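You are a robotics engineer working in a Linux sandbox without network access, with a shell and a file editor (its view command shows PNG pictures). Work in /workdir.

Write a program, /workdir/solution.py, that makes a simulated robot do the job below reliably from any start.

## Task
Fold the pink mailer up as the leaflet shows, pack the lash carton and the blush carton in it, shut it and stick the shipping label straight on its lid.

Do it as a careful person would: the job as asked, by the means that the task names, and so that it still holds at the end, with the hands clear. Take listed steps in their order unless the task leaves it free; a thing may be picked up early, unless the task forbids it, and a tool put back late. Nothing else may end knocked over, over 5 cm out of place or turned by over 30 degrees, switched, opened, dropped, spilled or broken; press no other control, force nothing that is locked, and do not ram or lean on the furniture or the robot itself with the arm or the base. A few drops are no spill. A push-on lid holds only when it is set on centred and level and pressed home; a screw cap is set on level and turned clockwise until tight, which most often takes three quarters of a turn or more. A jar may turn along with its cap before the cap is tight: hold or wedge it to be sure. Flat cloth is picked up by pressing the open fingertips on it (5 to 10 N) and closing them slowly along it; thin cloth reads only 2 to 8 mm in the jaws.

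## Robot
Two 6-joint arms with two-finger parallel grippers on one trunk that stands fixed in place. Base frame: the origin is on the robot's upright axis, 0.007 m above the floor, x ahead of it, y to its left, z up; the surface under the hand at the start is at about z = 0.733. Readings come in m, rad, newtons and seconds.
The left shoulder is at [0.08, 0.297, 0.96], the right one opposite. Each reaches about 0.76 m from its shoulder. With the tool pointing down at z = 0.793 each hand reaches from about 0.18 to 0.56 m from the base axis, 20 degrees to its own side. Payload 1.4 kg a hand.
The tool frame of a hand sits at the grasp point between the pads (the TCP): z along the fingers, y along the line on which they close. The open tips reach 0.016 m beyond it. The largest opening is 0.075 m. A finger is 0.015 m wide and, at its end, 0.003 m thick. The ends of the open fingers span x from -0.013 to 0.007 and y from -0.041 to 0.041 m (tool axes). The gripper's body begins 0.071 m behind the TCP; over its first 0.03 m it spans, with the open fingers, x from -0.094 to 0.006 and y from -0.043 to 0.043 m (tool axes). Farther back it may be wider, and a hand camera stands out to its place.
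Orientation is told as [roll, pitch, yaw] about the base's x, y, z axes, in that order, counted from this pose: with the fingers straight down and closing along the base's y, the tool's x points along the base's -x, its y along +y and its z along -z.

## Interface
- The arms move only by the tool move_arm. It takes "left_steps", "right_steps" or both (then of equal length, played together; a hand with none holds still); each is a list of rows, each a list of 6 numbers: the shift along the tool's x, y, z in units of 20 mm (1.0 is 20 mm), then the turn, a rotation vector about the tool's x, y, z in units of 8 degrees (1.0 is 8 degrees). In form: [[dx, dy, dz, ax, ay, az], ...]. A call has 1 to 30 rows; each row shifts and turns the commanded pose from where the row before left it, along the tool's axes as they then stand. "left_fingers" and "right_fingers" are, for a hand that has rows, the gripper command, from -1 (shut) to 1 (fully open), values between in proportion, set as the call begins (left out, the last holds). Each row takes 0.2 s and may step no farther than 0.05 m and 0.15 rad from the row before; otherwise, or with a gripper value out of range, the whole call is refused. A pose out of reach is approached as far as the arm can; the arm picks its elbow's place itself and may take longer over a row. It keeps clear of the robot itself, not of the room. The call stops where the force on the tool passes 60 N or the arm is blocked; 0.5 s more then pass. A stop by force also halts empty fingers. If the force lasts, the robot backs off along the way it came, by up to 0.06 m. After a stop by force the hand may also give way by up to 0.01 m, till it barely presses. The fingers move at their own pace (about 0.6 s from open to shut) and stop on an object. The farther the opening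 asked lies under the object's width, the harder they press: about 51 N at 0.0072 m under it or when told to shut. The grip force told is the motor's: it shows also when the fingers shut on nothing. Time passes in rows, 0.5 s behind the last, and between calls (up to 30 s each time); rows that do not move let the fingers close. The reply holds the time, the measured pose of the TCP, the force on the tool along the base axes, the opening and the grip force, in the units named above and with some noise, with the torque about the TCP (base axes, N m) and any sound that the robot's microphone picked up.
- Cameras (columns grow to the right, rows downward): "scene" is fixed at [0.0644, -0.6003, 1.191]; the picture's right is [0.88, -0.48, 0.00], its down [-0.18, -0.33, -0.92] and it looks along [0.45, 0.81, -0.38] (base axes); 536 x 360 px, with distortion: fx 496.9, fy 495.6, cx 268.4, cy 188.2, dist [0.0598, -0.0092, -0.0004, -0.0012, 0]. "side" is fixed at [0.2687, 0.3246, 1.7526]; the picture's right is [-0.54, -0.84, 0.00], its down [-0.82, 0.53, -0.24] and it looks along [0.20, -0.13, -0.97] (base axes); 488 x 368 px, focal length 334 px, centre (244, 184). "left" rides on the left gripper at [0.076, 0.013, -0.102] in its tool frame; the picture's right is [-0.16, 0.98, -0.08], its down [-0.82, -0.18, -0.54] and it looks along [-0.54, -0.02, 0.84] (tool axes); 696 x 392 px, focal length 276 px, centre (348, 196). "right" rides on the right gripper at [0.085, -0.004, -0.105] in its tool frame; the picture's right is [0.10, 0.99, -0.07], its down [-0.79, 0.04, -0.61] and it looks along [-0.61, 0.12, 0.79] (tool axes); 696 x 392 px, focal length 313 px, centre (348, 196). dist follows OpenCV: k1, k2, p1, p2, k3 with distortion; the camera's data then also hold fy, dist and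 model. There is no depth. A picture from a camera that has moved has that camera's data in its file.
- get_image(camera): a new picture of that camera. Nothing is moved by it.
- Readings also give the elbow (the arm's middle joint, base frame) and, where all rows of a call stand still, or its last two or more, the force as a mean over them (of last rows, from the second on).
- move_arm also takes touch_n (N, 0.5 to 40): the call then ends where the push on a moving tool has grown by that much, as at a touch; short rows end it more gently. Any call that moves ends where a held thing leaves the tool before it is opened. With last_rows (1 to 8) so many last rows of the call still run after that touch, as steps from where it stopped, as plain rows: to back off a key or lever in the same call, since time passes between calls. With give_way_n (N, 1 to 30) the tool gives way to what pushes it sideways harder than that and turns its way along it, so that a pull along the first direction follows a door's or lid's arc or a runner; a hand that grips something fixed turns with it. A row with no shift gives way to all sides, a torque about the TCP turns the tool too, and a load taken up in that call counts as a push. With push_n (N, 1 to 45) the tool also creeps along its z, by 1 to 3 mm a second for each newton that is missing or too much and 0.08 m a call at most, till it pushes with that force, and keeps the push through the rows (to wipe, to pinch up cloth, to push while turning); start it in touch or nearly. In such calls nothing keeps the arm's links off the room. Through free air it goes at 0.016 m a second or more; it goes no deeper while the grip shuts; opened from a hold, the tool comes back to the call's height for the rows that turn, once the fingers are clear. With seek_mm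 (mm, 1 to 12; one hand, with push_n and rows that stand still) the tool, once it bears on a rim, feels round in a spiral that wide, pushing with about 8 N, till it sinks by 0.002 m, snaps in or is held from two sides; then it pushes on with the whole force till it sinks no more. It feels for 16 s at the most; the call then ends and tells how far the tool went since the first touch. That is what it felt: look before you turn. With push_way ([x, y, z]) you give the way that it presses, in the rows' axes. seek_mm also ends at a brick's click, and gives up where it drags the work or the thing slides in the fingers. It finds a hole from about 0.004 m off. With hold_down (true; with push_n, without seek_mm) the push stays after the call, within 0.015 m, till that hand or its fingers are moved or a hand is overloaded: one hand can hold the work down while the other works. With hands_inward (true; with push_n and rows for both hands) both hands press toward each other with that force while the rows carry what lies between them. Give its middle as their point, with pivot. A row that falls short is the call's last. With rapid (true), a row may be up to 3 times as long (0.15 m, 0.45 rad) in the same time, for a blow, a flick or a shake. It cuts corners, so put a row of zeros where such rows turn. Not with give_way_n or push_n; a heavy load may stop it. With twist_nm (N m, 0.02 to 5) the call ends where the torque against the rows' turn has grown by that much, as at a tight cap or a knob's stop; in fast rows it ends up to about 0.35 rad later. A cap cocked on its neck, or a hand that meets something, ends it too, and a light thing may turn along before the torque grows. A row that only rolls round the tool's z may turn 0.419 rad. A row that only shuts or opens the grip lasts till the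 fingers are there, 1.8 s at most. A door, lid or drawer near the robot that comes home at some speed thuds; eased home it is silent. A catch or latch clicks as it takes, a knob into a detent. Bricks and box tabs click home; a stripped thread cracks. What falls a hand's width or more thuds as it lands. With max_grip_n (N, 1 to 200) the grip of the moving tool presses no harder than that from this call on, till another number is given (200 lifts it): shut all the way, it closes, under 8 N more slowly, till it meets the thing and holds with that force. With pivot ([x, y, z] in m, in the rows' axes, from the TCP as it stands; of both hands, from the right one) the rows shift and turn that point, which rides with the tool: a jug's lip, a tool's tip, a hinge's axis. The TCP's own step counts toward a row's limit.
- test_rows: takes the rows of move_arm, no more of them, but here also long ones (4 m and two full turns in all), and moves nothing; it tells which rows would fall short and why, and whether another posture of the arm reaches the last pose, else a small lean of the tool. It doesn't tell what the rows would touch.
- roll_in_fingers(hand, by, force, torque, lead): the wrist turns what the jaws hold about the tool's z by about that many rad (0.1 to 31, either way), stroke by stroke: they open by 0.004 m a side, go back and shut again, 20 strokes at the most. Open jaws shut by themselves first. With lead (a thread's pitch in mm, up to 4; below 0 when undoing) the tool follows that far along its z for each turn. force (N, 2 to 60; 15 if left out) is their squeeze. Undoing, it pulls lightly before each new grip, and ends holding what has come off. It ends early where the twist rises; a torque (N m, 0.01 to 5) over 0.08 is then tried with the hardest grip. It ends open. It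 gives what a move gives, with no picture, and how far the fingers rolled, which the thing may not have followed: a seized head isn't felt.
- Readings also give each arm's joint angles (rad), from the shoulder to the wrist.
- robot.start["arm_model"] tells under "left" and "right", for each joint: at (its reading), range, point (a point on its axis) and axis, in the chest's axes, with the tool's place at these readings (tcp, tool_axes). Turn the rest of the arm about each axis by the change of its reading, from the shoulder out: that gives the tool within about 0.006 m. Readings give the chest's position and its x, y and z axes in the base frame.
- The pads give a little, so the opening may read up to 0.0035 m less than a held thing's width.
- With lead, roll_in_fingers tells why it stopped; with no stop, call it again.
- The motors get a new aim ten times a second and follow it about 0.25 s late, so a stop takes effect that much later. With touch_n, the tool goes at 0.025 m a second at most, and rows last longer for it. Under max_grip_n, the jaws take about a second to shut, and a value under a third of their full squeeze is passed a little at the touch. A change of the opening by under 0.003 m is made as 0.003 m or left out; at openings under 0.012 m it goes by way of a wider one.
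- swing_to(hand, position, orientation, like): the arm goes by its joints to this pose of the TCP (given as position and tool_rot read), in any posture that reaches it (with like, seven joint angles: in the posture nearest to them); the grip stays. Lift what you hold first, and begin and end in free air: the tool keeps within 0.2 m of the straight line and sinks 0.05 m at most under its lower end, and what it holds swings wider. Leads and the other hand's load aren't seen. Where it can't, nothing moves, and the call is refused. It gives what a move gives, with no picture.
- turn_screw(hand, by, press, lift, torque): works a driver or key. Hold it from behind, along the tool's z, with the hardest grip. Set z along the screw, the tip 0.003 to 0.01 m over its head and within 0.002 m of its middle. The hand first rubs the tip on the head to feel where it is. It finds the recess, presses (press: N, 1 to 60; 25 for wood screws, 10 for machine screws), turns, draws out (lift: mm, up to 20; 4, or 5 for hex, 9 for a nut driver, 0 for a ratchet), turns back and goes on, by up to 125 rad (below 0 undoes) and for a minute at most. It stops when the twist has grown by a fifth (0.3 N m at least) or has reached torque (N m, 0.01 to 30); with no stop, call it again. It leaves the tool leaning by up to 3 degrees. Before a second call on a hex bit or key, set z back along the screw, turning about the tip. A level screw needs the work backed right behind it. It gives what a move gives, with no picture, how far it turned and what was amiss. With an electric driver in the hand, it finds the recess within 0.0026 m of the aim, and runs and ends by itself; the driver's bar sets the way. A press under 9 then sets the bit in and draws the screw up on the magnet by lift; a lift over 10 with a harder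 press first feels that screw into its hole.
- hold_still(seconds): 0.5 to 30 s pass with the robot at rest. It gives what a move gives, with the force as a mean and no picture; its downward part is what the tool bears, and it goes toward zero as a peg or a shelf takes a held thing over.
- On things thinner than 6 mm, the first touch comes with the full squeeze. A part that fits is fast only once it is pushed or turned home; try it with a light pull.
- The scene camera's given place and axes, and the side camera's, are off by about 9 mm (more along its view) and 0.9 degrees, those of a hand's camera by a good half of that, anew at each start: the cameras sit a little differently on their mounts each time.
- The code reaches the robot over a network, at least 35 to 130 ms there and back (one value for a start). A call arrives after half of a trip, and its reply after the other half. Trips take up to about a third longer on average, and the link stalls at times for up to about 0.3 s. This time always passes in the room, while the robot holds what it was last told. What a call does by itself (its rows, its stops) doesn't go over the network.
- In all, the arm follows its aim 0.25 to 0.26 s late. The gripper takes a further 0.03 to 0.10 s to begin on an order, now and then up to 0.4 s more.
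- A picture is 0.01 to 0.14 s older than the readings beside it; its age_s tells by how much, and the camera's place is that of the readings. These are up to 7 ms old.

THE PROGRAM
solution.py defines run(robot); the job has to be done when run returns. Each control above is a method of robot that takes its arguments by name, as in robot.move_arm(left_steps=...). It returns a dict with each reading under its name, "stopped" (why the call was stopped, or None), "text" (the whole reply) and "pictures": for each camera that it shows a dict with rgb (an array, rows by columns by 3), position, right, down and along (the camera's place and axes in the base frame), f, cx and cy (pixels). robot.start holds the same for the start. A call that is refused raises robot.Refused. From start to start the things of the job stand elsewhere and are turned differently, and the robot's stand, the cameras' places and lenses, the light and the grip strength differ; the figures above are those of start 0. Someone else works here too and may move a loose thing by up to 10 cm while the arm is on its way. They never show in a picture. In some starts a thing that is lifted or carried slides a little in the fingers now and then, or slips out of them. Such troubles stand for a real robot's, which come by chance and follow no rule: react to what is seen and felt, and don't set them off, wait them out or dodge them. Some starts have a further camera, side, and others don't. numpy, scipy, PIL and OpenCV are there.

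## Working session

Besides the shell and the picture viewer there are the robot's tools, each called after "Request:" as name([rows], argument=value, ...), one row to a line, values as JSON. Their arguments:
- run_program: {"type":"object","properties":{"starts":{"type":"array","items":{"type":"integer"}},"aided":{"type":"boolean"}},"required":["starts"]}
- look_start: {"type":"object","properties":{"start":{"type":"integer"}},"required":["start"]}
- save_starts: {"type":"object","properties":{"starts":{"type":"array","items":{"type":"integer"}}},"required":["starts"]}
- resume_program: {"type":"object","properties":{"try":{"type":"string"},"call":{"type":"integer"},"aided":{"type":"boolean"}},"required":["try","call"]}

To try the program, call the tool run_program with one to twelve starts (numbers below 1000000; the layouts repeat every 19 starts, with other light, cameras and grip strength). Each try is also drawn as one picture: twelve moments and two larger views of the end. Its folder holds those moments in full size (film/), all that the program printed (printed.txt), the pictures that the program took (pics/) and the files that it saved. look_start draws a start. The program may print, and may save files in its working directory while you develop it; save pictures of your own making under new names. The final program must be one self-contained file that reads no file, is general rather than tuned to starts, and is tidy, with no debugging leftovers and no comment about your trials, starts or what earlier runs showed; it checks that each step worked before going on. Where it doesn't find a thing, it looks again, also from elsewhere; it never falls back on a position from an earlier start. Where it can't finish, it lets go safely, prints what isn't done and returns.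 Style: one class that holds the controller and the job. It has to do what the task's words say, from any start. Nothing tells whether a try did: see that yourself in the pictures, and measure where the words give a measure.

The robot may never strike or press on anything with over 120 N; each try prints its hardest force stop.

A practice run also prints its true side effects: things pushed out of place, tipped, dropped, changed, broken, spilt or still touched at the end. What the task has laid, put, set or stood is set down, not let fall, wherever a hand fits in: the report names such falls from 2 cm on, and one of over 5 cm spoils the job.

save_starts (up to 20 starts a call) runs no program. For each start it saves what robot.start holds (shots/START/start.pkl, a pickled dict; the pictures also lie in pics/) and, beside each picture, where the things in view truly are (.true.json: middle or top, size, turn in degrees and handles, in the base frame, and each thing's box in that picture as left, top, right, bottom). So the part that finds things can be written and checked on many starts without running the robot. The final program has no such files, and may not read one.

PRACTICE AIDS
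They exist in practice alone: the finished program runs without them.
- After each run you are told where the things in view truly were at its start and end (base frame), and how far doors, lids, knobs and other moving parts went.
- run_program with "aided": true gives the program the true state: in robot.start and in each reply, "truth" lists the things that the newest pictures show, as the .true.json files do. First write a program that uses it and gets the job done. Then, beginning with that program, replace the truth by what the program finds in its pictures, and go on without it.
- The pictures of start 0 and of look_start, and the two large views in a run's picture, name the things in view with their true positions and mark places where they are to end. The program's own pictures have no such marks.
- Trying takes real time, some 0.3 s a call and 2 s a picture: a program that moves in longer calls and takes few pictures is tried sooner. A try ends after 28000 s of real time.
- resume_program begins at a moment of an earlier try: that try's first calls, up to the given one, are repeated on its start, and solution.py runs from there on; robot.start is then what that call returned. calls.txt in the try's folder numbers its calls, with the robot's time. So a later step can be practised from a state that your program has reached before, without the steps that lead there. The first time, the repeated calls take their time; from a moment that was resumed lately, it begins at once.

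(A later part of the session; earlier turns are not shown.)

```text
truly, at the end (base frame, m): pink mailer middle [0.483, 0.044, 0.74], turned -72.0 degrees; lash carton middle [0.41, 0.459, 0.748], turned -155.0 degrees; pink mailer inside top [0.487, 0.045, 0.742], turned -72.0 degrees; blush carton middle [0.546, 0.496, 0.748], turned -68.0 degrees; shipping label middle [0.562, -0.211, 0.814], turned -124.0 degrees; pink mailer left wall top middle [0.44, 0.177, 0.792], turned to 35.4 degrees (shut 90.0, open 0.0); pink mailer left lid wing middle [0.548, 0.181, 0.843], turned to 6.0 degrees (shut 90.0, open 0.0); pink mailer left inner wall middle [0.448, 0.15, 0.808], turned to 70.3 degrees (shut 90.0, open 0.0); pink mailer right wall top middle [0.525, -0.086, 0.793], turned to 49.2 degrees (shut 90.0, open 0.0); pink mailer right inner wall middle [0.516, -0.057, 0.806], turned to 61.0 degrees (shut 90.0, open 0.0); pink mailer right front ear middle [0.465, -0.063, 0.779], turned to 86.5 degrees (shut 90.0, open 0.0); pink mailer left outer wall middle [0.446, 0.157, 0.765], turned to 49.5 degrees (shut 90.0, open 0.0); pink mailer left back ear middle [0.488, 0.148, 0.774], turned to 85.5 degrees (shut 90.0, open 0.0); pink mailer right outer wall middle [0.519, -0.068, 0.765], turned to 51.4 degrees (shut 90.0, open 0.0); pink mailer left front ear middle [0.405, 0.122, 0.779], turned to 84.0 degrees (shut 90.0, open 0.0); pink mailer right back ear middle [0.547, -0.036, 0.774], turned to 87.1 degrees (shut 90.0, open 0.0)
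truly, parts that move: pink mailer right front ear turns from 90 (shut) to 0 (open) degrees: -0 at the start, -1.2 to 164.9 on the way, 86.5 at the end; pink mailer front wall turns from 90 (shut) to 0 (open) degrees: 0 at the start, 0 to 125.3 on the way, 60 at the end; pink mailer left front ear turns from 90 (shut) to 0 (open) degrees: -0 at the start, -0 to 161.4 on the way, 84 at the end; pink mailer right outer wall turns from 90 (shut) to 0 (open) degrees: -0 at the start, -3.7 to 90.4 on the way, 51.4 at the end; pink mailer right wall top turns from 90 (shut) to 0 (open) degrees: 0 at the start, 0 to 98.7 on the way, 49.2 at the end; pink mailer left outer wall turns from 90 (shut) to 0 (open) degrees: -0 at the start, -5.5 to 91.6 on the way, 49.5 at the end; pink mailer right inner wall turns from 90 (shut) to 0 (open) degrees: 0 at the start, -0.1 to 110.3 on the way, 61 at the end; pink mailer left wall top turns from 90 (shut) to 0 (open) degrees: 0 at the start, 0 to 69.4 on the way, 35.4 at the end
Trouble while folding the left side: the inner wall did not lock.
Trouble while folding the left side: the right hand missed the front wall.
Trouble while folding the left side: the right hand missed the front wall.
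Trouble while folding the left side: the right hand missed the front wall.

start 336: the program ran to its end; ended at 870 s after 576 calls; force stops 0; side effects: none; picture: runs/125_start336/film.png
truly, at the start (base frame, m): pink mailer middle [0.391, 0.144, 0.737], turned -127.0 degrees; lash carton middle [0.451, 0.528, 0.744], turned 107.0 degrees; pink mailer inside top [0.395, 0.142, 0.739], turned -127.0 degrees; blush carton middle [0.397, 0.434, 0.745], turned -50.0 degrees; shipping label middle [0.56, -0.177, 0.811], turned -73.0 degrees; pink mailer right wall top middle [0.291, 0.013, 0.737], turned to 0.0 degrees (shut 90.0, open 0.0); pink mailer right inner wall middle [0.27, -0.014, 0.737], turned to 0.0 degrees (shut 90.0, open 0.0); pink mailer right outer wall middle [0.312, 0.041, 0.737], turned to -0.0 degrees (shut 90.0, open 0.0); pink mailer right front ear middle [0.25, 0.101, 0.737], turned to -0.0 degrees (shut 90.0, open 0.0); pink mailer right back ear middle [0.387, -0.004, 0.737], turned to 0.0 degrees (shut 90.0, open 0.0); pink mailer front wall middle [0.322, 0.197, 0.737], turned to 0.0 degrees (shut 90.0, open 0.0); pink mailer left front ear middle [0.395, 0.292, 0.737], turned to -0.0 degrees (shut 90.0, open 0.0); pink mailer back wall middle [0.461, 0.091, 0.737], turned to -0.0 degrees (shut 90.0, open 0.0); pink mailer right lid wing middle [0.463, -0.05, 0.737], turned to 0.0 degrees (shut 90.0, open 0.0); pink mailer left outer wall middle [0.47, 0.247, 0.737], turned to -0.0 degrees (shut 90.0, open 0.0); pink mailer left wall top middle [0.492, 0.275, 0.737], turned to 0.0 degrees (shut 90.0, open 0.0)
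truly, at the end (base frame, m): shipping label middle [0.43, 0.127, 0.8], turned -92.0 degrees; pink mailer left wall top middle [0.433, 0.224, 0.801], turned to 87.4 degrees (shut 90.0, open 0.0); pink mailer left outer wall middle [0.433, 0.227, 0.769], turned to 89.6 degrees (shut 90.0, open 0.0); pink mailer right wall top middle [0.427, 0.033, 0.801], turned to 88.0 degrees (shut 90.0, open 0.0); pink mailer left inner wall middle [0.433, 0.22, 0.77], turned to 91.9 degrees (shut 90.0, open 0.0); pink mailer right outer wall middle [0.427, 0.03, 0.769], turned to 89.6 degrees (shut 90.0, open 0.0); pink mailer right inner wall middle [0.427, 0.037, 0.77], turned to 91.3 degrees (shut 90.0, open 0.0); pink mailer lid middle [0.431, 0.129, 0.798], turned to 91.5 degrees (shut 90.0, open 0.0); pink mailer front wall middle [0.373, 0.13, 0.769], turned to 89.3 degrees (shut 90.0, open 0.0); pink mailer tuck flap middle [0.376, 0.13, 0.768], turned to 88.1 degrees (shut 90.0, open 0.0); pink mailer back wall middle [0.486, 0.127, 0.769], turned to 90.9 degrees (shut 90.0, open 0.0); label feeder middle [0.599, -0.166, 0.773], turned -73.0 degrees; mailer leaflet middle [0.792, 0.203, 0.869], turned -81.0 degrees; wax strip box middle [0.762, 0.594, 0.815], turned -116.0 degrees
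truly, parts that move: pink mailer right wall top turns from 90 (shut) to 0 (open) degrees: 0 at the start, 0 to 98 on the way, 88 at the end; pink mailer right inner wall turns from 90 (shut) to 0 (open) degrees: 0 at the start, 0 to 107.1 on the way, 91.3 at the end; pink mailer right outer wall turns from 90 (shut) to 0 (open) degrees: -0 at the start, -2.8 to 90.4 on the way, 89.6 at the end; pink mailer right front ear turns from 90 (shut) to 0 (open) degrees: -0 at the start, -2.2 to 167.2 on the way, 89.5 at the end; pink mailer right back ear turns from 90 (shut) to 0 (open) degrees: 0 at the start, -45.1 to 166.2 on the way, 89.5 at the end; pink mailer front wall turns from 90 (shut) to 0 (open) degrees: 0 at the start, 0 to 121.8 on the way, 89.3 at the end; pink mailer left front ear turns from 90 (shut) to 0 (open) degrees: -0 at the start, -0 to 159.2 on the way, 89.5 at the end; pink mailer back wall turns from 90 (shut) to 0 (open) degrees: -0 at the start, -0 to 162.7 on the way, 90.9 at the end

start 338: the program ran to its end; ended at 889 s after 584 calls; force stops 0; side effects: none; picture: runs/125_start338/film.png
truly, at the start (base frame, m): pink mailer middle [0.354, 0.031, 0.743], turned -89.0 degrees; lash carton middle [0.266, 0.363, 0.75], turned 163.0 degrees; pink mailer inside top [0.358, 0.031, 0.745], turned -89.0 degrees; blush carton middle [0.383, 0.398, 0.751], turned -34.0 degrees; shipping label middle [0.498, -0.21, 0.817], turned -74.0 degrees; pink mailer right front ear middle [0.27, -0.091, 0.743], turned to -0.0 degrees (shut 90.0, open 0.0); pink mailer left inner wall middle [0.35, 0.23, 0.743], turned to 0.0 degrees (shut 90.0, open 0.0); pink mailer left wall top middle [0.35, 0.196, 0.743], turned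 to 0.0 degrees (shut 90.0, open 0.0); pink mailer front wall middle [0.267, 0.029, 0.743], turned to 0.0 degrees (shut 90.0, open 0.0); pink mailer left outer wall middle [0.351, 0.161, 0.743], turned to -0.0 degrees (shut 90.0, open 0.0); pink mailer right outer wall middle [0.357, -0.099, 0.743], turned to -0.0 degrees (shut 90.0, open 0.0); pink mailer left front ear middle [0.265, 0.149, 0.743], turned to -0.0 degrees (shut 90.0, open 0.0); pink mailer right wall top middle [0.358, -0.134, 0.743], turned to 0.0 degrees (shut 90.0, open 0.0); pink mailer right inner wall middle [0.359, -0.168, 0.743], turned to 0.0 degrees (shut 90.0, open 0.0); pink mailer left back ear middle [0.438, 0.153, 0.743], turned to 0.0 degrees (shut 90.0, open 0.0); pink mailer right back ear middle [0.444, -0.087, 0.743], turned to 0.0 degrees (shut 90.0, open 0.0)
truly, at the end (base frame, m): pink mailer middle [0.443, 0.081, 0.743], turned -90.0 degrees; shipping label middle [0.442, 0.081, 0.806], turned -91.0 degrees; pink mailer left wall top middle [0.444, 0.176, 0.806], turned to 86.7 degrees (shut 90.0, open 0.0); pink mailer left outer wall middle [0.444, 0.179, 0.775], turned to 89.6 degrees (shut 90.0, open 0.0); pink mailer left inner wall middle [0.444, 0.172, 0.776], turned to 92.7 degrees (shut 90.0, open 0.0); pink mailer right wall top middle [0.443, -0.015, 0.806], turned to 88.5 degrees (shut 90.0, open 0.0); pink mailer right outer wall middle [0.443, -0.018, 0.775], turned to 89.6 degrees (shut 90.0, open 0.0); pink mailer right inner wall middle [0.443, -0.011, 0.775], turned to 90.8 degrees (shut 90.0, open 0.0); label feeder middle [0.537, -0.198, 0.779], turned -74.0 degrees; pink mailer lid middle [0.444, 0.081, 0.804], turned to 91.5 degrees (shut 90.0, open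 0.0); pink mailer tuck flap middle [0.389, 0.081, 0.773], turned to 88.1 degrees (shut 90.0, open 0.0); pink mailer front wall middle [0.386, 0.081, 0.774], turned to 89.4 degrees (shut 90.0, open 0.0); pink mailer back wall middle [0.499, 0.08, 0.775], turned to 90.9 degrees (shut 90.0, open 0.0); mailer leaflet middle [0.785, 0.137, 0.874], turned -83.0 degrees; wax strip box middle [0.781, 0.522, 0.813], turned -91.0 degrees
truly, parts that move: pink mailer right front ear turns from 90 (shut) to 0 (open) degrees: -0 at the start, -0.6 to 165.7 on the way, 89.5 at the end; pink mailer left inner wall turns from 90 (shut) to 0 (open) degrees: 0 at the start, 0 to 106.1 on the way, 92.7 at the end; pink mailer left wall top turns from 90 (shut) to 0 (open) degrees: 0 at the start, 0 to 98 on the way, 86.7 at the end; pink mailer front wall turns from 90 (shut) to 0 (open) degrees: 0 at the start, 0 to 123.7 on the way, 89.4 at the end; pink mailer left outer wall turns from 90 (shut) to 0 (open) degrees: -0 at the start, -2.8 to 90.4 on the way, 89.6 at the end; pink mailer right outer wall turns from 90 (shut) to 0 (open) degrees: -0 at the start, -3.2 to 90.4 on the way, 89.6 at the end; pink mailer left front ear turns from 90 (shut) to 0 (open) degrees: -0 at the start, -0 to 159.9 on the way, 89.5 at the end; pink mailer right wall top turns from 90 (shut) to 0 (open) degrees: 0 at the start, 0 to 97.9 on the way, 88.5 at the end

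start 341: the program ran to its end; ended at 798 s after 561 calls; force stops 0; side effects: none; picture: runs/125_start341/film.png
truly, at the start (base frame, m): pink mailer middle [0.401, -0.124, 0.732], turned -99.0 degrees; lash carton middle [0.479, 0.153, 0.739], turned 37.0 degrees; pink mailer inside top [0.405, -0.125, 0.733], turned -99.0 degrees; blush carton middle [0.557, 0.27, 0.74], turned -18.0 degrees; shipping label middle [0.446, -0.536, 0.805], turned -91.0 degrees; pink mailer right outer wall middle [0.38, -0.252, 0.732], turned to -0.0 degrees (shut 90.0, open 0.0); pink mailer right front ear middle [0.296, -0.229, 0.732], turned to -0.0 degrees (shut 90.0, open 0.0); pink mailer right wall top middle [0.375, -0.287, 0.732], turned to 0.0 degrees (shut 90.0, open 0.0); pink mailer right inner wall middle [0.369, -0.321, 0.732], turned to 0.0 degrees (shut 90.0, open 0.0); pink mailer left front ear middle [0.334, 0.008, 0.732], turned to -0.0 degrees (shut 90.0, open 0.0); pink mailer left inner wall middle [0.432, 0.073, 0.732], turned to 0.0 degrees (shut 90.0, open 0.0); pink mailer right back ear middle [0.467, -0.256, 0.732], turned to 0.0 degrees (shut 90.0, open 0.0); pink mailer left wall top middle [0.427, 0.039, 0.732], turned to 0.0 degrees (shut 90.0, open 0.0); pink mailer front wall middle [0.314, -0.11, 0.732], turned to 0.0 degrees (shut 90.0, open 0.0); pink mailer left outer wall middle [0.421, 0.004, 0.732], turned to -0.0 degrees (shut 90.0, open 0.0); pink mailer back wall middle [0.488, -0.138, 0.732], turned to -0.0 degrees (shut 90.0, open 0.0)
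truly, at the end (base frame, m): shipping label middle [0.414, 0.043, 0.794], turned -86.0 degrees; pink mailer left wall top middle [0.41, 0.14, 0.795], turned to 86.5 degrees (shut 90.0, open 0.0); pink mailer left inner wall middle [0.41, 0.136, 0.764], turned to 92.8 degrees (shut 90.0, open 0.0); pink mailer right wall top middle [0.421, -0.05, 0.795], turned to 86.6 degrees (shut 90.0, open 0.0); pink mailer right outer wall middle [0.421, -0.053, 0.763], turned to 89.6 degrees (shut 90.0, open 0.0); pink mailer right inner wall middle [0.421, -0.046, 0.764], turned to 92.8 degrees (shut 90.0, open 0.0); pink mailer right lid wing middle [0.422, -0.042, 0.769], turned to 89.1 degrees (shut 90.0, open 0.0); pink mailer lid middle [0.416, 0.045, 0.792], turned to 91.5 degrees (shut 90.0, open 0.0); pink mailer back wall middle [0.471, 0.048, 0.763], turned to 90.9 degrees (shut 90.0, open 0.0); pink mailer tuck flap middle [0.362, 0.042, 0.762], turned to 88.1 degrees (shut 90.0, open 0.0); pink mailer front wall middle [0.359, 0.042, 0.763], turned to 89.3 degrees (shut 90.0, open 0.0); label feeder middle [0.487, -0.538, 0.768], turned -91.0 degrees
truly, parts that move: pink mailer right outer wall turns from 90 (shut) to 0 (open) degrees: -0 at the start, -1.8 to 90.4 on the way, 89.6 at the end; pink mailer right front ear turns from 90 (shut) to 0 (open) degrees: -0 at the start, -1.6 to 166 on the way, 89.5 at the end; pink mailer right wall top turns from 90 (shut) to 0 (open) degrees: 0 at the start, 0 to 98.3 on the way, 86.6 at the end; pink mailer right inner wall turns from 90 (shut) to 0 (open) degrees: 0 at the start, 0 to 107.4 on the way, 92.8 at the end; pink mailer left front ear turns from 90 (shut) to 0 (open) degrees: -0 at the start, -0 to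 159.1 on the way, 89.5 at the end; pink mailer left inner wall turns from 90 (shut) to 0 (open) degrees: 0 at the start, 0 to 107.7 on the way, 92.8 at the end; pink mailer right back ear turns from 90 (shut) to 0 (open) degrees: 0 at the start, -45 to 167.4 on the way, 89.5 at the end; pink mailer left wall top turns from 90 (shut) to 0 (open) degrees: 0 at the start, 0 to 98 on the way, 86.5 at the end
```

```bash
cd /workdir && ls runs | tail -14 && cat x.sh y.sh z.sh b.sh build.sh && wc -l src/*.py
```

```text
123_start307
124_start307
125_start307
125_start308
125_start310
125_start311
125_start321
125_start323
125_start324
125_start328
125_start332
125_start336
125_start338
125_start341
#!/bin/bash
# x.sh run from to : log lines between two call numbers
awk -v a=$2 -v b=$3 '/^\[/{n=substr($1,2)+0} n>=a&&n<=b' /workdir/runs/$1/out.txt | grep -vE "\] seen|\[.stops so far: .*. *\]$" | sed -E "s/ F\[[^]]*\]//g; s/^\[([0-9]+) [0-9.]+\]/\1/; s/ (${H:-lbe|lfe|llw|l})=-?[0-9]+//g; s/\[ /[/g" | tr -s ' ' | cut -c1-${W:-150}
#!/bin/bash
sed -E "s/ F\[[^]]*\]//g; s/^\[([0-9]+) ([0-9.]+)\]/\1${T:+ \\2}/; s/ (${H:-lbe|lfe|rbe|rfe|liw|low|lwt|riw|row|rwt|bw|fw})=-?[0-9]+//g; s/\[ /[/g; s/-0([] ])/0\1/g" | tr -s ' ' | cut -c1-${W:-150}
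#!/bin/bash
H='lbe|lfe|rbe|rfe|liw|low|lwt|riw|row|rwt|bw|fw|llw|rlw' W=${W:-230} /workdir/y.sh | sed -E 's/ w[0-9.]+//g'
#!/bin/bash
# b.sh K : dev build that runs K steps
cd /workdir; K=$1 ./build.sh dev/e30.py
#!/bin/bash
# build.sh exp.py : dev build ; build.sh : final
cd /workdir
if [ -n "$1" ]; then cat src/[a-y]_*.py dev/devlib.py $@ > solution.py; echo "K=${K:-99}" >> solution.py; cat src/[a-y]_*.py dev/devlib.py > lib.py; else cat src/*.py > solution.py; fi
python3 -m py_compile solution.py
   421 src/a_head.py
   190 src/b_core.py
   142 src/c_calib.py
   202 src/c_see.py
   116 src/c_track.py
   122 src/d_plan.py
   328 src/e_fold.py
   113 src/f_lid.py
   144 src/f_pack.py
    61 src/g_label.py
   167 src/h_job.py
     4 src/z_run.py
  2010 total
```

```bash
cd /workdir && cat src/e_fold.py
```

```text
    # ---------------------------------------------------------------- path points on the mailer

    def near(self, hand, place, along, camera=(0, -1, 0), push=(0, 0, 0), pad=(0, 0, 0), on=BASE, at=None):
        """A path point in the mailer's frame, given for the left hand and mirrored for the right.

        pad leads from place to the middle of the jaws; on is a panel's frame that carries it all along.
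        """
        mirror = np.diag([SIDE[hand], 1, 1])
        flip = mirror @ on[:3, :3]
        rot = aimed(flip @ along, flip @ camera)
        shift = rot[:, 1] * np.sign(rot[:, 1] @ flip @ pad) * np.linalg.norm(pad)
        return spot(self.box, mirror @ carry(on, place) + shift, rot, mirror @ push, None if at is None else mirror @ at)

    def panel(self, name, **angles):
        """A panel's frame in the mailer's, with some creases at other angles; wing stands for the left wing."""
        return folded({**self.angles, **angles, "left wing": angles.get("wing", 0)})[name]

    def place_of(self, hand):
        """Where a hand's fingertips are in the mailer's frame, mirrored for the right hand."""
        return carry(invert(self.box), self.tip(hand)[:3, 3]) * [SIDE[hand], 1, 1]

    def lag(self, hand):
        """How far a hand's fingertips are from their goal, along the base's axes."""
        return (self.tip(hand) - self.goal[hand][0])[:3, 3]

    def shifted(self, hand, by):
        """The path point, without a push, that lies by so much (mailer's axes, mirrored) from the hand's goal."""
        return pose(self.box[:3, :3] @ (np.array([SIDE[hand], 1, 1]) * by)) @ self.goal[hand][0], SLACK

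    def rise(self, hand, height=110):
        """Path points that take the load off a hand and raise it clear of the walls."""
        return [self.shifted(hand, (0, 0, 0)), self.shifted(hand, (0, -10, max(0, height - self.place_of(hand)[2])))]

    def on_floor(self, y, z, press=0):
        return self.near("right", (0, y, z), slant(32, 2), slant(90, -192), (0, 0, -press))

    def hold_floor(self, y):
        """Presses the mailer's floor on the table with the right hand's shut fingers."""
        self.move(fingers={"right": 0}, speed=200, right=[self.on_floor(y, z) for z in (60, 10, 4)] + [self.on_floor(y, 4, 25)]); status(self, "hold", "right")

    def let_go(self, hand, back, width=30):
        """Takes the load off a hand, opens it to width and draws it back."""
        if self.load[hand].any():
            self.move(**{hand: [self.shifted(hand, (0, 0, 0))]})
        self.move(fingers={hand: width}, **{hand: [self.shifted(hand, by) for by in ((0, 0, 0), (0, 0, 0), back)]})

    def grip(self, hand, force=200):
        """Shuts the jaws where they are; gives the width of what they hold."""
        for _ in range(3):
            self.move(fingers={hand: 0}, squeeze=force, **{hand: [self.goal[hand]] * (2 if force > 50 else 4)})
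            if self.reading[hand + "_finger_force"] > 1.2:
                break
        return self.opening(hand)

    def grip_card(self, hand, name):
        require(1 < self.grip(hand) < 12, f"the {hand} hand missed the {name}")

    # ---------------------------------------------------------------- folding the tray

    def by_edge(self, hand, crease, y, pitch=0.0):
        """Gives a function for path points on arcs about the crease of a side panel that lies flat."""
        def arc(radius, angle, lean, inward=0, lift=0, pad=0, z=0):
            c, s = np.cos(angle * DEG), np.sin(angle * DEG)
            return self.near(hand, (crease - radius * c, y, z + radius * s), slant(lean, 0) + [0, pitch, 0], pad=(pad, 0, 0),
                             push=(inward * c + lift * s, 0, lift * c - inward * s))
        return arc

    def prise(self, hand, arc, length, push, top=46):
        """Bends a flat side panel up by its cut edge, so that it stays ajar."""
        self.move(fingers={hand: 0}, speed=200, **{hand: [arc(length + 8, 0, 3, z=z) for z in (60, 8)]})
        path = [arc(length + 8, 0, 3, 0, -4)] * 2 + [arc(length + 4, 0, 3, 3, -4), arc(length, 0, 3, push + 0.5, -4), arc(length, 0, 3, push, -1)]
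        path += [arc(length, a, 3 - 0.4 * a, push, 1.6 * min(1, a / 13)) for a in np.array([0, 0.1, 0.25, 0.5, 0.75, 1]) * top]
        self.move(speed=100, **{hand: path})
        status(self, "V", hand)
        self.move(fingers={hand: 0}, **{hand: [arc(length + 2, top - 6, -10), arc(length + 20, top - 16, 5)]})

    def pinch(self, hand, arc, length, depth=26):
        """Gets a finger under a panel that is ajar and pinches it."""
        self.move(fingers={hand: 30}, **{hand: [arc(length + 20, 16, 35, pad=15), arc(length + 12, 0, 48, pad=15, z=10)]})
        status(self, "before", hand)
        self.move(speed=60, **{hand: [arc(length - 10, 0, 48, 1, 0, 15, z=9)]})
        status(self, "in", hand)
        self.move(speed=80, **{hand: [arc(length - 14, 28, 48, 2, 1, 15), arc(length - depth, 42, 48, 1, 1, 15)]})
        status(self, "under", hand)
        self.move(fingers={hand: 0}, squeeze=200, speed=40, **{hand: [arc(length - depth, 42, 48)]})
        status(self, "grip", hand)
        return self.opening(hand) > 1

    def on_front_wall(self, hand, angle, push=(0, 0, 0), back=0, lift=0, x=-45, lean=30, draw=1 / 3, at=None):
        """The path point at which a hand has the front wall between its jaws."""
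        along = slant(90, 90 - lean)
        return self.near(hand, (x, -82.5, CARD / 2) - back * along, along, (-1, 0, 0), push,
                         on=pose((0, -lift * draw, lift)) @ folded({"front": angle})["front"], at=at)

    def on_wing(self, wall, lid=0, push=(0, 0, 0), depth=0, lift=0, tilt=0, dip=30, rake=11, gap=0, at=None):
        """The path point at which the left hand has the lid's wing between its jaws, the floor tilted about its front edge."""
        frame = pose((0, -56.5 - lift / 3, lift), turn(0, tilt * DEG)) @ pose((0, 56.5, 0))
        frame = frame @ folded({"back": wall - tilt, "lid": lid})["lid"]
        along = turn(1, rake * DEG) @ slant(90, -dip)
        return self.near("left", (-96, 184, CARD / 2) + depth * along, along, (0, -1, 0), push, (0, 0, gap / 2), frame, at)

    def take_ear(self, wall, pitch):
        """Pinches a wall's left ear; gives a function for path points that swing the wall."""
        way = PANELS[wall][1][1]
        for push in (5.8, 7, 8, 7):
            self.prise("left", self.by_edge("left", -95, 82 * way), 52, push)
            if self.pinch("left", self.by_edge("left", -95, 90 * way, pitch), 52):
                break
            self.let_go("left", (-40, 0, 50))
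            self.locate(["left"], {f"left {wall} ear": 0})
        else:
            raise RuntimeError(f"the {wall} wall's ear could not be pinched")
        grasp = invert(self.box) @ self.tip("left")

        def point(angle, push=(0, 0, 0), back=0):
            tip = folded({wall: angle})[wall] @ grasp @ pose((0, 0, -back))
            return spot(self.box, tip[:3, 3], tip[:3, :3], push)
        return point

    def bend_back_wall(self, target):
        """Bends the back wall up a little by its left ear, and draws the blank by that ear to a pose."""
        self.hold_floor(30)
        ear = self.take_ear("back", -0.2)
        self.move(left=[ear(15, (0, -0.5, 2)), ear(35, (0, -1, 1.5)), ear(58, (0, -1, 1)), ear(58, (0, 0, -3))]); status(self, 58, "left"); snap(self, "l")
        self.move(left=[ear(30, (0, 0, -1))])
        self.move(speed=200, right=[self.on_floor(30, 4), self.on_floor(30, 60)]); status(self, "free", "left")
        self.box = target
        self.move(speed=120, left=[ear(30)], right=[self.on_floor(-36, 60)])
        trim = self.trim["left"]
        self.settle("left", within=3); status(self, "drawn", "left")
        self.hold_floor(-36)
        self.trim["left"] = trim
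        self.move(fingers={"left": 26}, left=[ear(30, back=back) for back in (0, 0, 0, 50)]); status(self, "off", "left")

    def raise_front_wall(self):
        """Pulls the front wall up by its left ear and takes it over with the right hand."""
        if not self.load["right"].any():
            self.hold_floor(-36)
        ear = self.take_ear("front", 0.45)
        self.move(left=[ear(15, (0, 0.5, 2)), ear(32, (0, 1, 1.5)), ear(52, (0, 1, 1)), ear(52, (0, 0, -3))]); status(self, 50, "left")
        self.move(fingers={"right": 31}, speed=200, right=self.rise("right", 80) + [self.on_front_wall("right", 56, back=66)]); status(self, "over", "left")
        self.move(speed=60, right=[self.on_front_wall("right", 50, back=55), self.on_front_wall("right", 50)]); snap(self, "f")
        self.grip_card("right", "front wall"); status(self, "pinch", "right")
        self.move(fingers={"left": 26}, left=[ear(50, back=back) for back in (0, 0, 0, 50)]); status(self, "off", "left")

    def take_front_wall(self, hand, point):
        """Pinches the front wall once it stands up; point gives the hand's path points for how far back it is."""
        self.move(fingers={hand: 42}, speed=200, **{hand: [self.aside(hand), point(back=66)]})
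        self.move(**{hand: [point()]})
        self.grip_card(hand, "front wall"); status(self, "grip", hand)

    def crease_front_wall(self):
        """Bends the front wall well beyond upright with the right hand, so that it stays up."""
        wall = lambda angle, press=0: self.on_front_wall("right", angle, (0, 0, -press), at=(-30, -15, 0))
        self.move(right=[wall(70, 6)] + [wall(130, 6)] * 4, left=[self.shifted("left", (-30, 0, 20))]); status(self, "bent", "right"); snap(self, "r t")
        self.move(right=[wall(90, 2), wall(64)])

    def raise_back_wall(self):
        """Swings the blank up by a wing of its lid, pinches that wing and creases the back wall between both hands."""
        wall = lambda *a, **k: self.on_front_wall("right", *a, **k)
        low = lambda x, y, z: self.near("left", (x, y, z), slant(53, 5), pad=(0, 0, 36))
        swing = [(46, 5, 8, 36, -4, 27, 24, 0), (50, 10, 22, 55, 10, 22, 6, 0), (54, 15, 37, 74, 22, 15, 6, 15), (56, 15, 48, 90, 30, 11, 6, 15)]
        self.box = self.box @ pose((0, -30, 0))
        way = [low(-190, 170, 70), low(-175, 185, 14), low(-96, 190, 14)]
        if self.angles["back"] > 38:
            way, swing = [self.on_wing(self.angles["back"], self.angles["lid"], depth=depth, dip=10, rake=22) for depth in (-70, 0)], []
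        self.move(fingers={"left": 72}, speed=200, right=[wall(46)], left=[self.shifted("left", (-20, 0, 40))] + way[:-1]); status(self, "by", "left")
        self.move(speed=100, left=way[-1:]); status(self, "in", "left")
        for front, lift, tilt, angle, dip, rake, gap, away in swing:
            self.box, pull = self.box @ pose((0, away, 0)), 1.3 * slant(180 + angle, 90)
            self.move(fingers={"left": gap + 3}, left=[self.on_wing(angle, 0, pull, 0, lift, tilt, dip, rake, gap)],
                      right=[wall(front, 0.3 * pull, lift=lift)]); status(self, "swung", "left", "right")
        self.grip_card("left", "lid's wing"); status(self, "lid", "left", "right")
        depth = self.place_of("left")[0] + 96 + self.place_of("right")[0] + 45

        def bend(*steps):
            paths = {"left": [], "right": []}
            for front, lift, tilt, angle, lid, pull, press in steps:
                push = np.array([0, -pull, -press])
                at = (-25, 20, 70 + lift + 1.5 * tilt) if lift else carry(folded({"back": angle})["back"], (-70, 112, 0))
                paths["left"].append(self.on_wing(angle, lid, push, depth, lift, tilt, at=at))
                paths["right"].append(wall(front, -push, lift=lift, at=at) if lift else wall(front, (0, pull, -3), at=(-70, -56.5, 0)))
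            self.move(**paths); status(self, f"bend {steps[-1][3:]}", "left", "right"); snap(self, "l")

        bend((62, 25, 30, 96, 0, 4.5, 2.5), (66, 38, 10, 104, 0, 5.5, 3.5), (60, 48, -14, 126, -4, 10, 6))
        bend((60, 12, 0, 140, -14, 11, 7))
        bend((60, 0, 0, 142, -22, 8, 13), (62, 0, 0, 142, -42, 4, 18))
        bend((62, 0, 0, 148, -50, 2, 28))
        for _ in range(7):
            height = self.lag("left")[2]
            self.wait(7); status(self, "held", "left", "right")
            if height - 1.5 < self.lag("left")[2] < -10:
                break
        bend((62, 0, 0, 135, -45, 0, 7), (62, 0, 0, 100, -26, 0.5, 0))
        self.move(fingers={"left": 40}, left=[self.on_wing(94, -24, depth=depth - out) for out in (0, 0, 60)]); status(self, "off", "left")

    def holding(self, hand, angle, press=0, lift=0, back=0):
        """The path point at which a hand holds the mailer by its front wall."""
        x, lean, short = (-32, 44, 24) if hand in self.rolled else (-40, 40, 6)
        tip, push = self.on_front_wall(hand, angle, (0, 0, -press), back + short, lift, x, lean, 0, (-25, -48, 0))
        return self.held @ invert(self.box) @ tip, push

    def upright(self):
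        """The angle at which the front wall is held; leaning in, it would be in the way of the first inner wall."""
        return 89.5 if self.rolled else 86.5

    def hold_front_wall(self, hand, target=None):
        """Pinches the front wall, takes the mailer to a pose and presses it on the table with that wall upright."""
        angle, self.held = self.angles["front"], self.box
        self.take_front_wall(hand, partial(self.holding, hand, angle))
        if target is not None:
            up, self.box, self.held = self.holding(hand, angle - 5, lift=8), target, target
            self.move(**{hand: [up] + [self.holding(hand, angle - 5, lift=8)] * 2})
            if np.linalg.norm(to_rotvec((invert(self.goal[hand][0]) @ self.tip(hand))[:3, :3])) > 0.07:
                self.move(speed=80, **{hand: [self.holding(hand, angle)]}); status(self, "twisted", hand)
                self.move(fingers={hand: 14}, **{hand: [self.holding(hand, angle)] * 2})
                self.grip_card(hand, "front wall")
        self.move(speed=80, **{hand: [self.holding(hand, angle, 2), self.holding(hand, self.upright(), HOLD)]}); status(self, "hold", hand)
        require(self.opening(hand) > 1, "the front wall slipped out of the jaws")
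        self.angles["front"] = self.upright()

    def leave_front_wall(self, hand):
        self.let_go(hand, (-30, 0, 55), 34)
        self.move(speed=200, **{hand: [self.aside(hand)]})

    def fold_ear(self, hand, wall, berth):
        """Goes round an ear's end, by a berth in mm more than usual, and sweeps it in far enough to spring back square."""
        way, name = 1 if wall == "back" else -1, f"left {wall} ear"
        keys = ((self.angles[wall], 46, -10, -72), (88, 49, 50, -42), (88, 48, 84, -97), (85, 51, 87, -87)) if way > 0 else (
            (self.angles[wall], 45, 50, -150), (86, 45, 35, -140), (84, 40, 18, -128), (80, 34, 5, -120))

        def point(angle, pull=0, gap=4, up=0, radius=39):
            tilt, lean, heading, camera = (np.interp(angle, (0, 55, 95, 140), values) for values in zip(*keys))
            frame = folded({wall: tilt, name: angle})[name]
            return self.near(hand, carry(frame, (-95 - radius, way * (76 + 7 * way), -gap)) + [0, 0, up], slant(lean, heading), slant(90, camera), frame[:3, :3] @ [pull / 4, 0, pull])

        start, gap = min(40, self.angles[f"{hand} {wall} ear"]), 19 + 5 * way + berth
        self.move(fingers={hand: 0}, speed=200, **{hand: [point(0, 0, 23 + 18 * way, 60, 90), point(min(0, start), 0, gap, 6, 72)]}); status(self, "round", hand)
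        self.move(speed=100, **{hand: [point(start, 0, gap, 4)]}); status(self, "at", hand)
        self.move(speed=100, **{hand: [point(a, 0.6 + a / 50) for a in (15, 35, 55, 75, 95)]}); status(self, 90, hand)
        self.move(speed=100, **{hand: [point(120, 2.8)] + [point(150, 3.2)] * 3}); status(self, 140, hand); snap(self, "t")
        self.move(**{hand: [point(125, 1), point(100, up=8), point(75, up=14), point(60, gap=14, up=16)]}); status(self, "off", hand)
        self.move(**{hand: [self.shifted(hand, (-70, 0, 30))]})

    def on_strip(self, hand, outer, ridge, radius, lean, pull=0, gap=0, z=-3, pitch=0.55):
        frame = folded({"left outer": outer, "left top": ridge / 2, "left inner": ridge / 2})["left inner"]
        return self.near(hand, carry(frame, (-168 - radius, -12, z)), slant(lean, 0) + [0, pitch, 0], push=frame[:3, :3] @ [0, 0, pull], pad=(-gap / 2, 0, 0))

    def right_back_wall(self, hand):
        """Pulls the back wall upright by the ear that is folded in."""
        ear = carry(folded({"left back ear": self.angles[hand + " back ear"]})["left back ear"], (-128, 88, CARD / 2))

        def point(wall, back=0, *push):
            return self.near(hand, ear - back * along, along, (0, 0, 1), *push, on=self.panel("back", back=wall))

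        along, wall = unit((0.1, -1, -0.6)), self.angles["back"]
        self.move(fingers={hand: 34}, speed=200, **{hand: [point(wall, back) for back in (60, 45, 0)]}); status(self, "astride", hand)
        self.grip(hand, 10)
        self.move(**{hand: [point(100, 0, (0, -0.7, -2))] * 3}); status(self, "pulled", hand)
        self.move(fingers={hand: 34}, **{hand: [point(96, back) for back in (0, 0, 60)]})

    def lift_side(self, hand):
        """Takes a side's strip between the jaws while the other hand lifts the mailer, and bends it up at its foot."""
        def point(outer, ridge, lift=0, pull=0, gap=0, back=0):
            frame, along = folded({"left outer": outer, "left top": ridge / 2, "left inner": ridge / 2})["left inner"], unit((1, 0.6, 0))
            return self.near(hand, (-205, -12, CARD / 2) - back * along, along, push=frame[:3, :3] @ [-pull, 0, lift], pad=(0, 0, gap / 2), on=frame)
        low = lambda x, z: self.near(hand, (x, -12, z), slant(50, 0) + [0, 0.6, 0], pad=(0, 0, 33))
        other = OTHER[hand]
        lifted = partial(self.holding, other, 90 if self.rolled else 44, 0)
        self.move(fingers={hand: 66}, speed=200, **{hand: [low(-255, 80), low(-250, 10)]}); status(self, "by", hand)
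        self.move(**{other: [lifted(42)]})
        self.move(**{other: [lifted(42 - np.clip(self.lag(other)[2], -12, 0))]}); status(self, "lifted", other); snap(self, "F")
        require(self.opening(other) > 1, "the front wall slipped out of the jaws")
        self.move(speed=100, **{hand: [low(-200, 10)]}); status(self, "at", hand)
        self.move(speed=80, **{other: [lifted(0), self.holding(other, self.upright(), HOLD)]})
        self.move(fingers={hand: 0}, squeeze=200, **{hand: [point(10, 28, 1, 1, 50), point(16, 24, 2, 1, 20), point(22, 18, 3, 1)]}); status(self, "pinch", hand, other)
        self.move(**{hand: [point(a, r, 3.5, 1.5) for a, r in ((36, 10), (55, 5), (75, 3), (92, 3), (92, 3), (92, 3))]}); status(self, "up", hand, other); snap(self, "f")
        self.move(**{hand: [point(70, 0, 1), point(50, 0)]})
        self.move(fingers={hand: 30}, **{hand: [point(50, 0, back=back) for back in (0, 0, 45)]}); status(self, "off", hand, other)

    def roll_side(self, hand):
        """Stands a side's outer wall up and bends the strip over the ears, so that it ends between the open jaws."""
        point = partial(self.on_strip, hand)
        outer, ridge = self.angles[f"{hand} outer"], self.angles[f"{hand} top"] + self.angles[f"{hand} inner"]
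        if ridge > 75:
            ridge, lean = max(100, ridge), lambda angle: 15 + 0.6 * (90 - angle)
            self.move(fingers={hand: 62}, **{hand: [point(outer, ridge, 38, lean(outer), 0, 62, z) for z in (-60, -20, -3)]}); status(self, "astride", hand)
            self.move(fingers={hand: 48}, speed=60, **{hand: [point(a, ridge, 38, lean(a), 1, 42) for a in np.linspace(outer, 92, 6)]}); status(self, "up", hand)
            return
        self.move(fingers={hand: 0}, **{hand: [point(outer, ridge, 85, 40, z=-22), point(outer, ridge, 33, 46, z=-18)]}); status(self, "under", hand)
        self.move(**{hand: [point(a, ridge + 4, 33, 46 - (a - 55) * 0.75, (a - 45) / 25) for a in (62, 76, 90)]}); status(self, "up", hand); snap(self, "f")
        self.move(fingers={hand: 64}, **{hand: [point(90, ridge + 12, 37, 18, 1.8, g) for g in (10, 37, 64)]}); status(self, "open", hand)
        self.move(**{hand: [point(90, max(a, ridge + 12), 42, 18, 4, 64) for a in (30, 55)]}); status(self, 55, hand)
        self.move(fingers={hand: 58}, **{hand: [point(90, a, 38, 8, 4, 58) for a in (80, 105)]}); status(self, 105, hand); snap(self, "f")

    def lock_side(self, hand, above=False):
        """Squeezes a side's inner wall against the outer one, rocking to lift its tabs over the floor.

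        With the jaws just loose, the hand's palm then presses the tabs into their slots.
        """
        def astride(z, gap, press, y=2, pitch=0.7, lean=0):
            return self.near(hand, (-100 + gap / 2, y, z), (lean, pitch, -1), push=(0, 0, -press), at=(-95, -30, 66) if press > 8 else None)

        if above:
            self.move(fingers={hand: 44}, **{hand: [astride(90, 24, 0, -25), astride(18, 24, 0, -2)]})
        else:
            for gap, z, press in ((48, 39, 5), (38, 26, 5), (29, 17, 1)):
                self.move(fingers={hand: gap}, squeeze=200, **{hand: [astride(z, gap, press, 12 - gap / 2, 0.8 - gap / 200)]}); status(self, gap, hand)
        require(self.lag(hand)[2] < 22, "the jaws did not get astride the side wall")
        rocking = [astride(18, 24 - 14 * share, -1, -2, 0.66, 0.13 * np.sin(np.pi * share)) for share in np.linspace(-0.2, 1.1, 14).clip(0, 1)]
        for squeeze in (24, 36, 200, 200):
            if self.opening(hand) > 13:
                self.move(fingers={hand: 0}, squeeze=squeeze, **{hand: rocking}); status(self, f"soft {squeeze}", hand)
        if 6 < self.opening(hand) < 13 and not self.clicked():
            for width in (15, 10.5):
                self.move(fingers={hand: width}, squeeze=200, **{hand: [self.goal[hand]] * 2 + [astride(21, 4, 0, 24, 0.9)]}); status(self, f"palm {width}", hand)
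            for press in (14, 22, 30):
                if not self.clicked():
                    self.move(**{hand: [astride(17, 4, press, 24, 0.9)] * 2}); status(self, f"pressed {press}", hand)
        self.let_go(hand, (0, -40, 85), 40)

    def press_ridge(self, hand):
        """Presses the tabs of a rolled side home."""
        point = lambda z, press=0: self.near(hand, (-89, -8, z), (0.08, 0.45, -1), (-1, 0, 0), (0, 0, -press))
        self.move(fingers={hand: 0}, speed=200, **{hand: [self.aside(hand), point(90), point(74)]})
        for press in (6, 15, 25):
            self.move(**{hand: [point(66, press)] * 2}); status(self, press, hand)
        self.move(speed=200, **{hand: [point(68), point(100), self.aside(hand)]}); status(self, "off")
```

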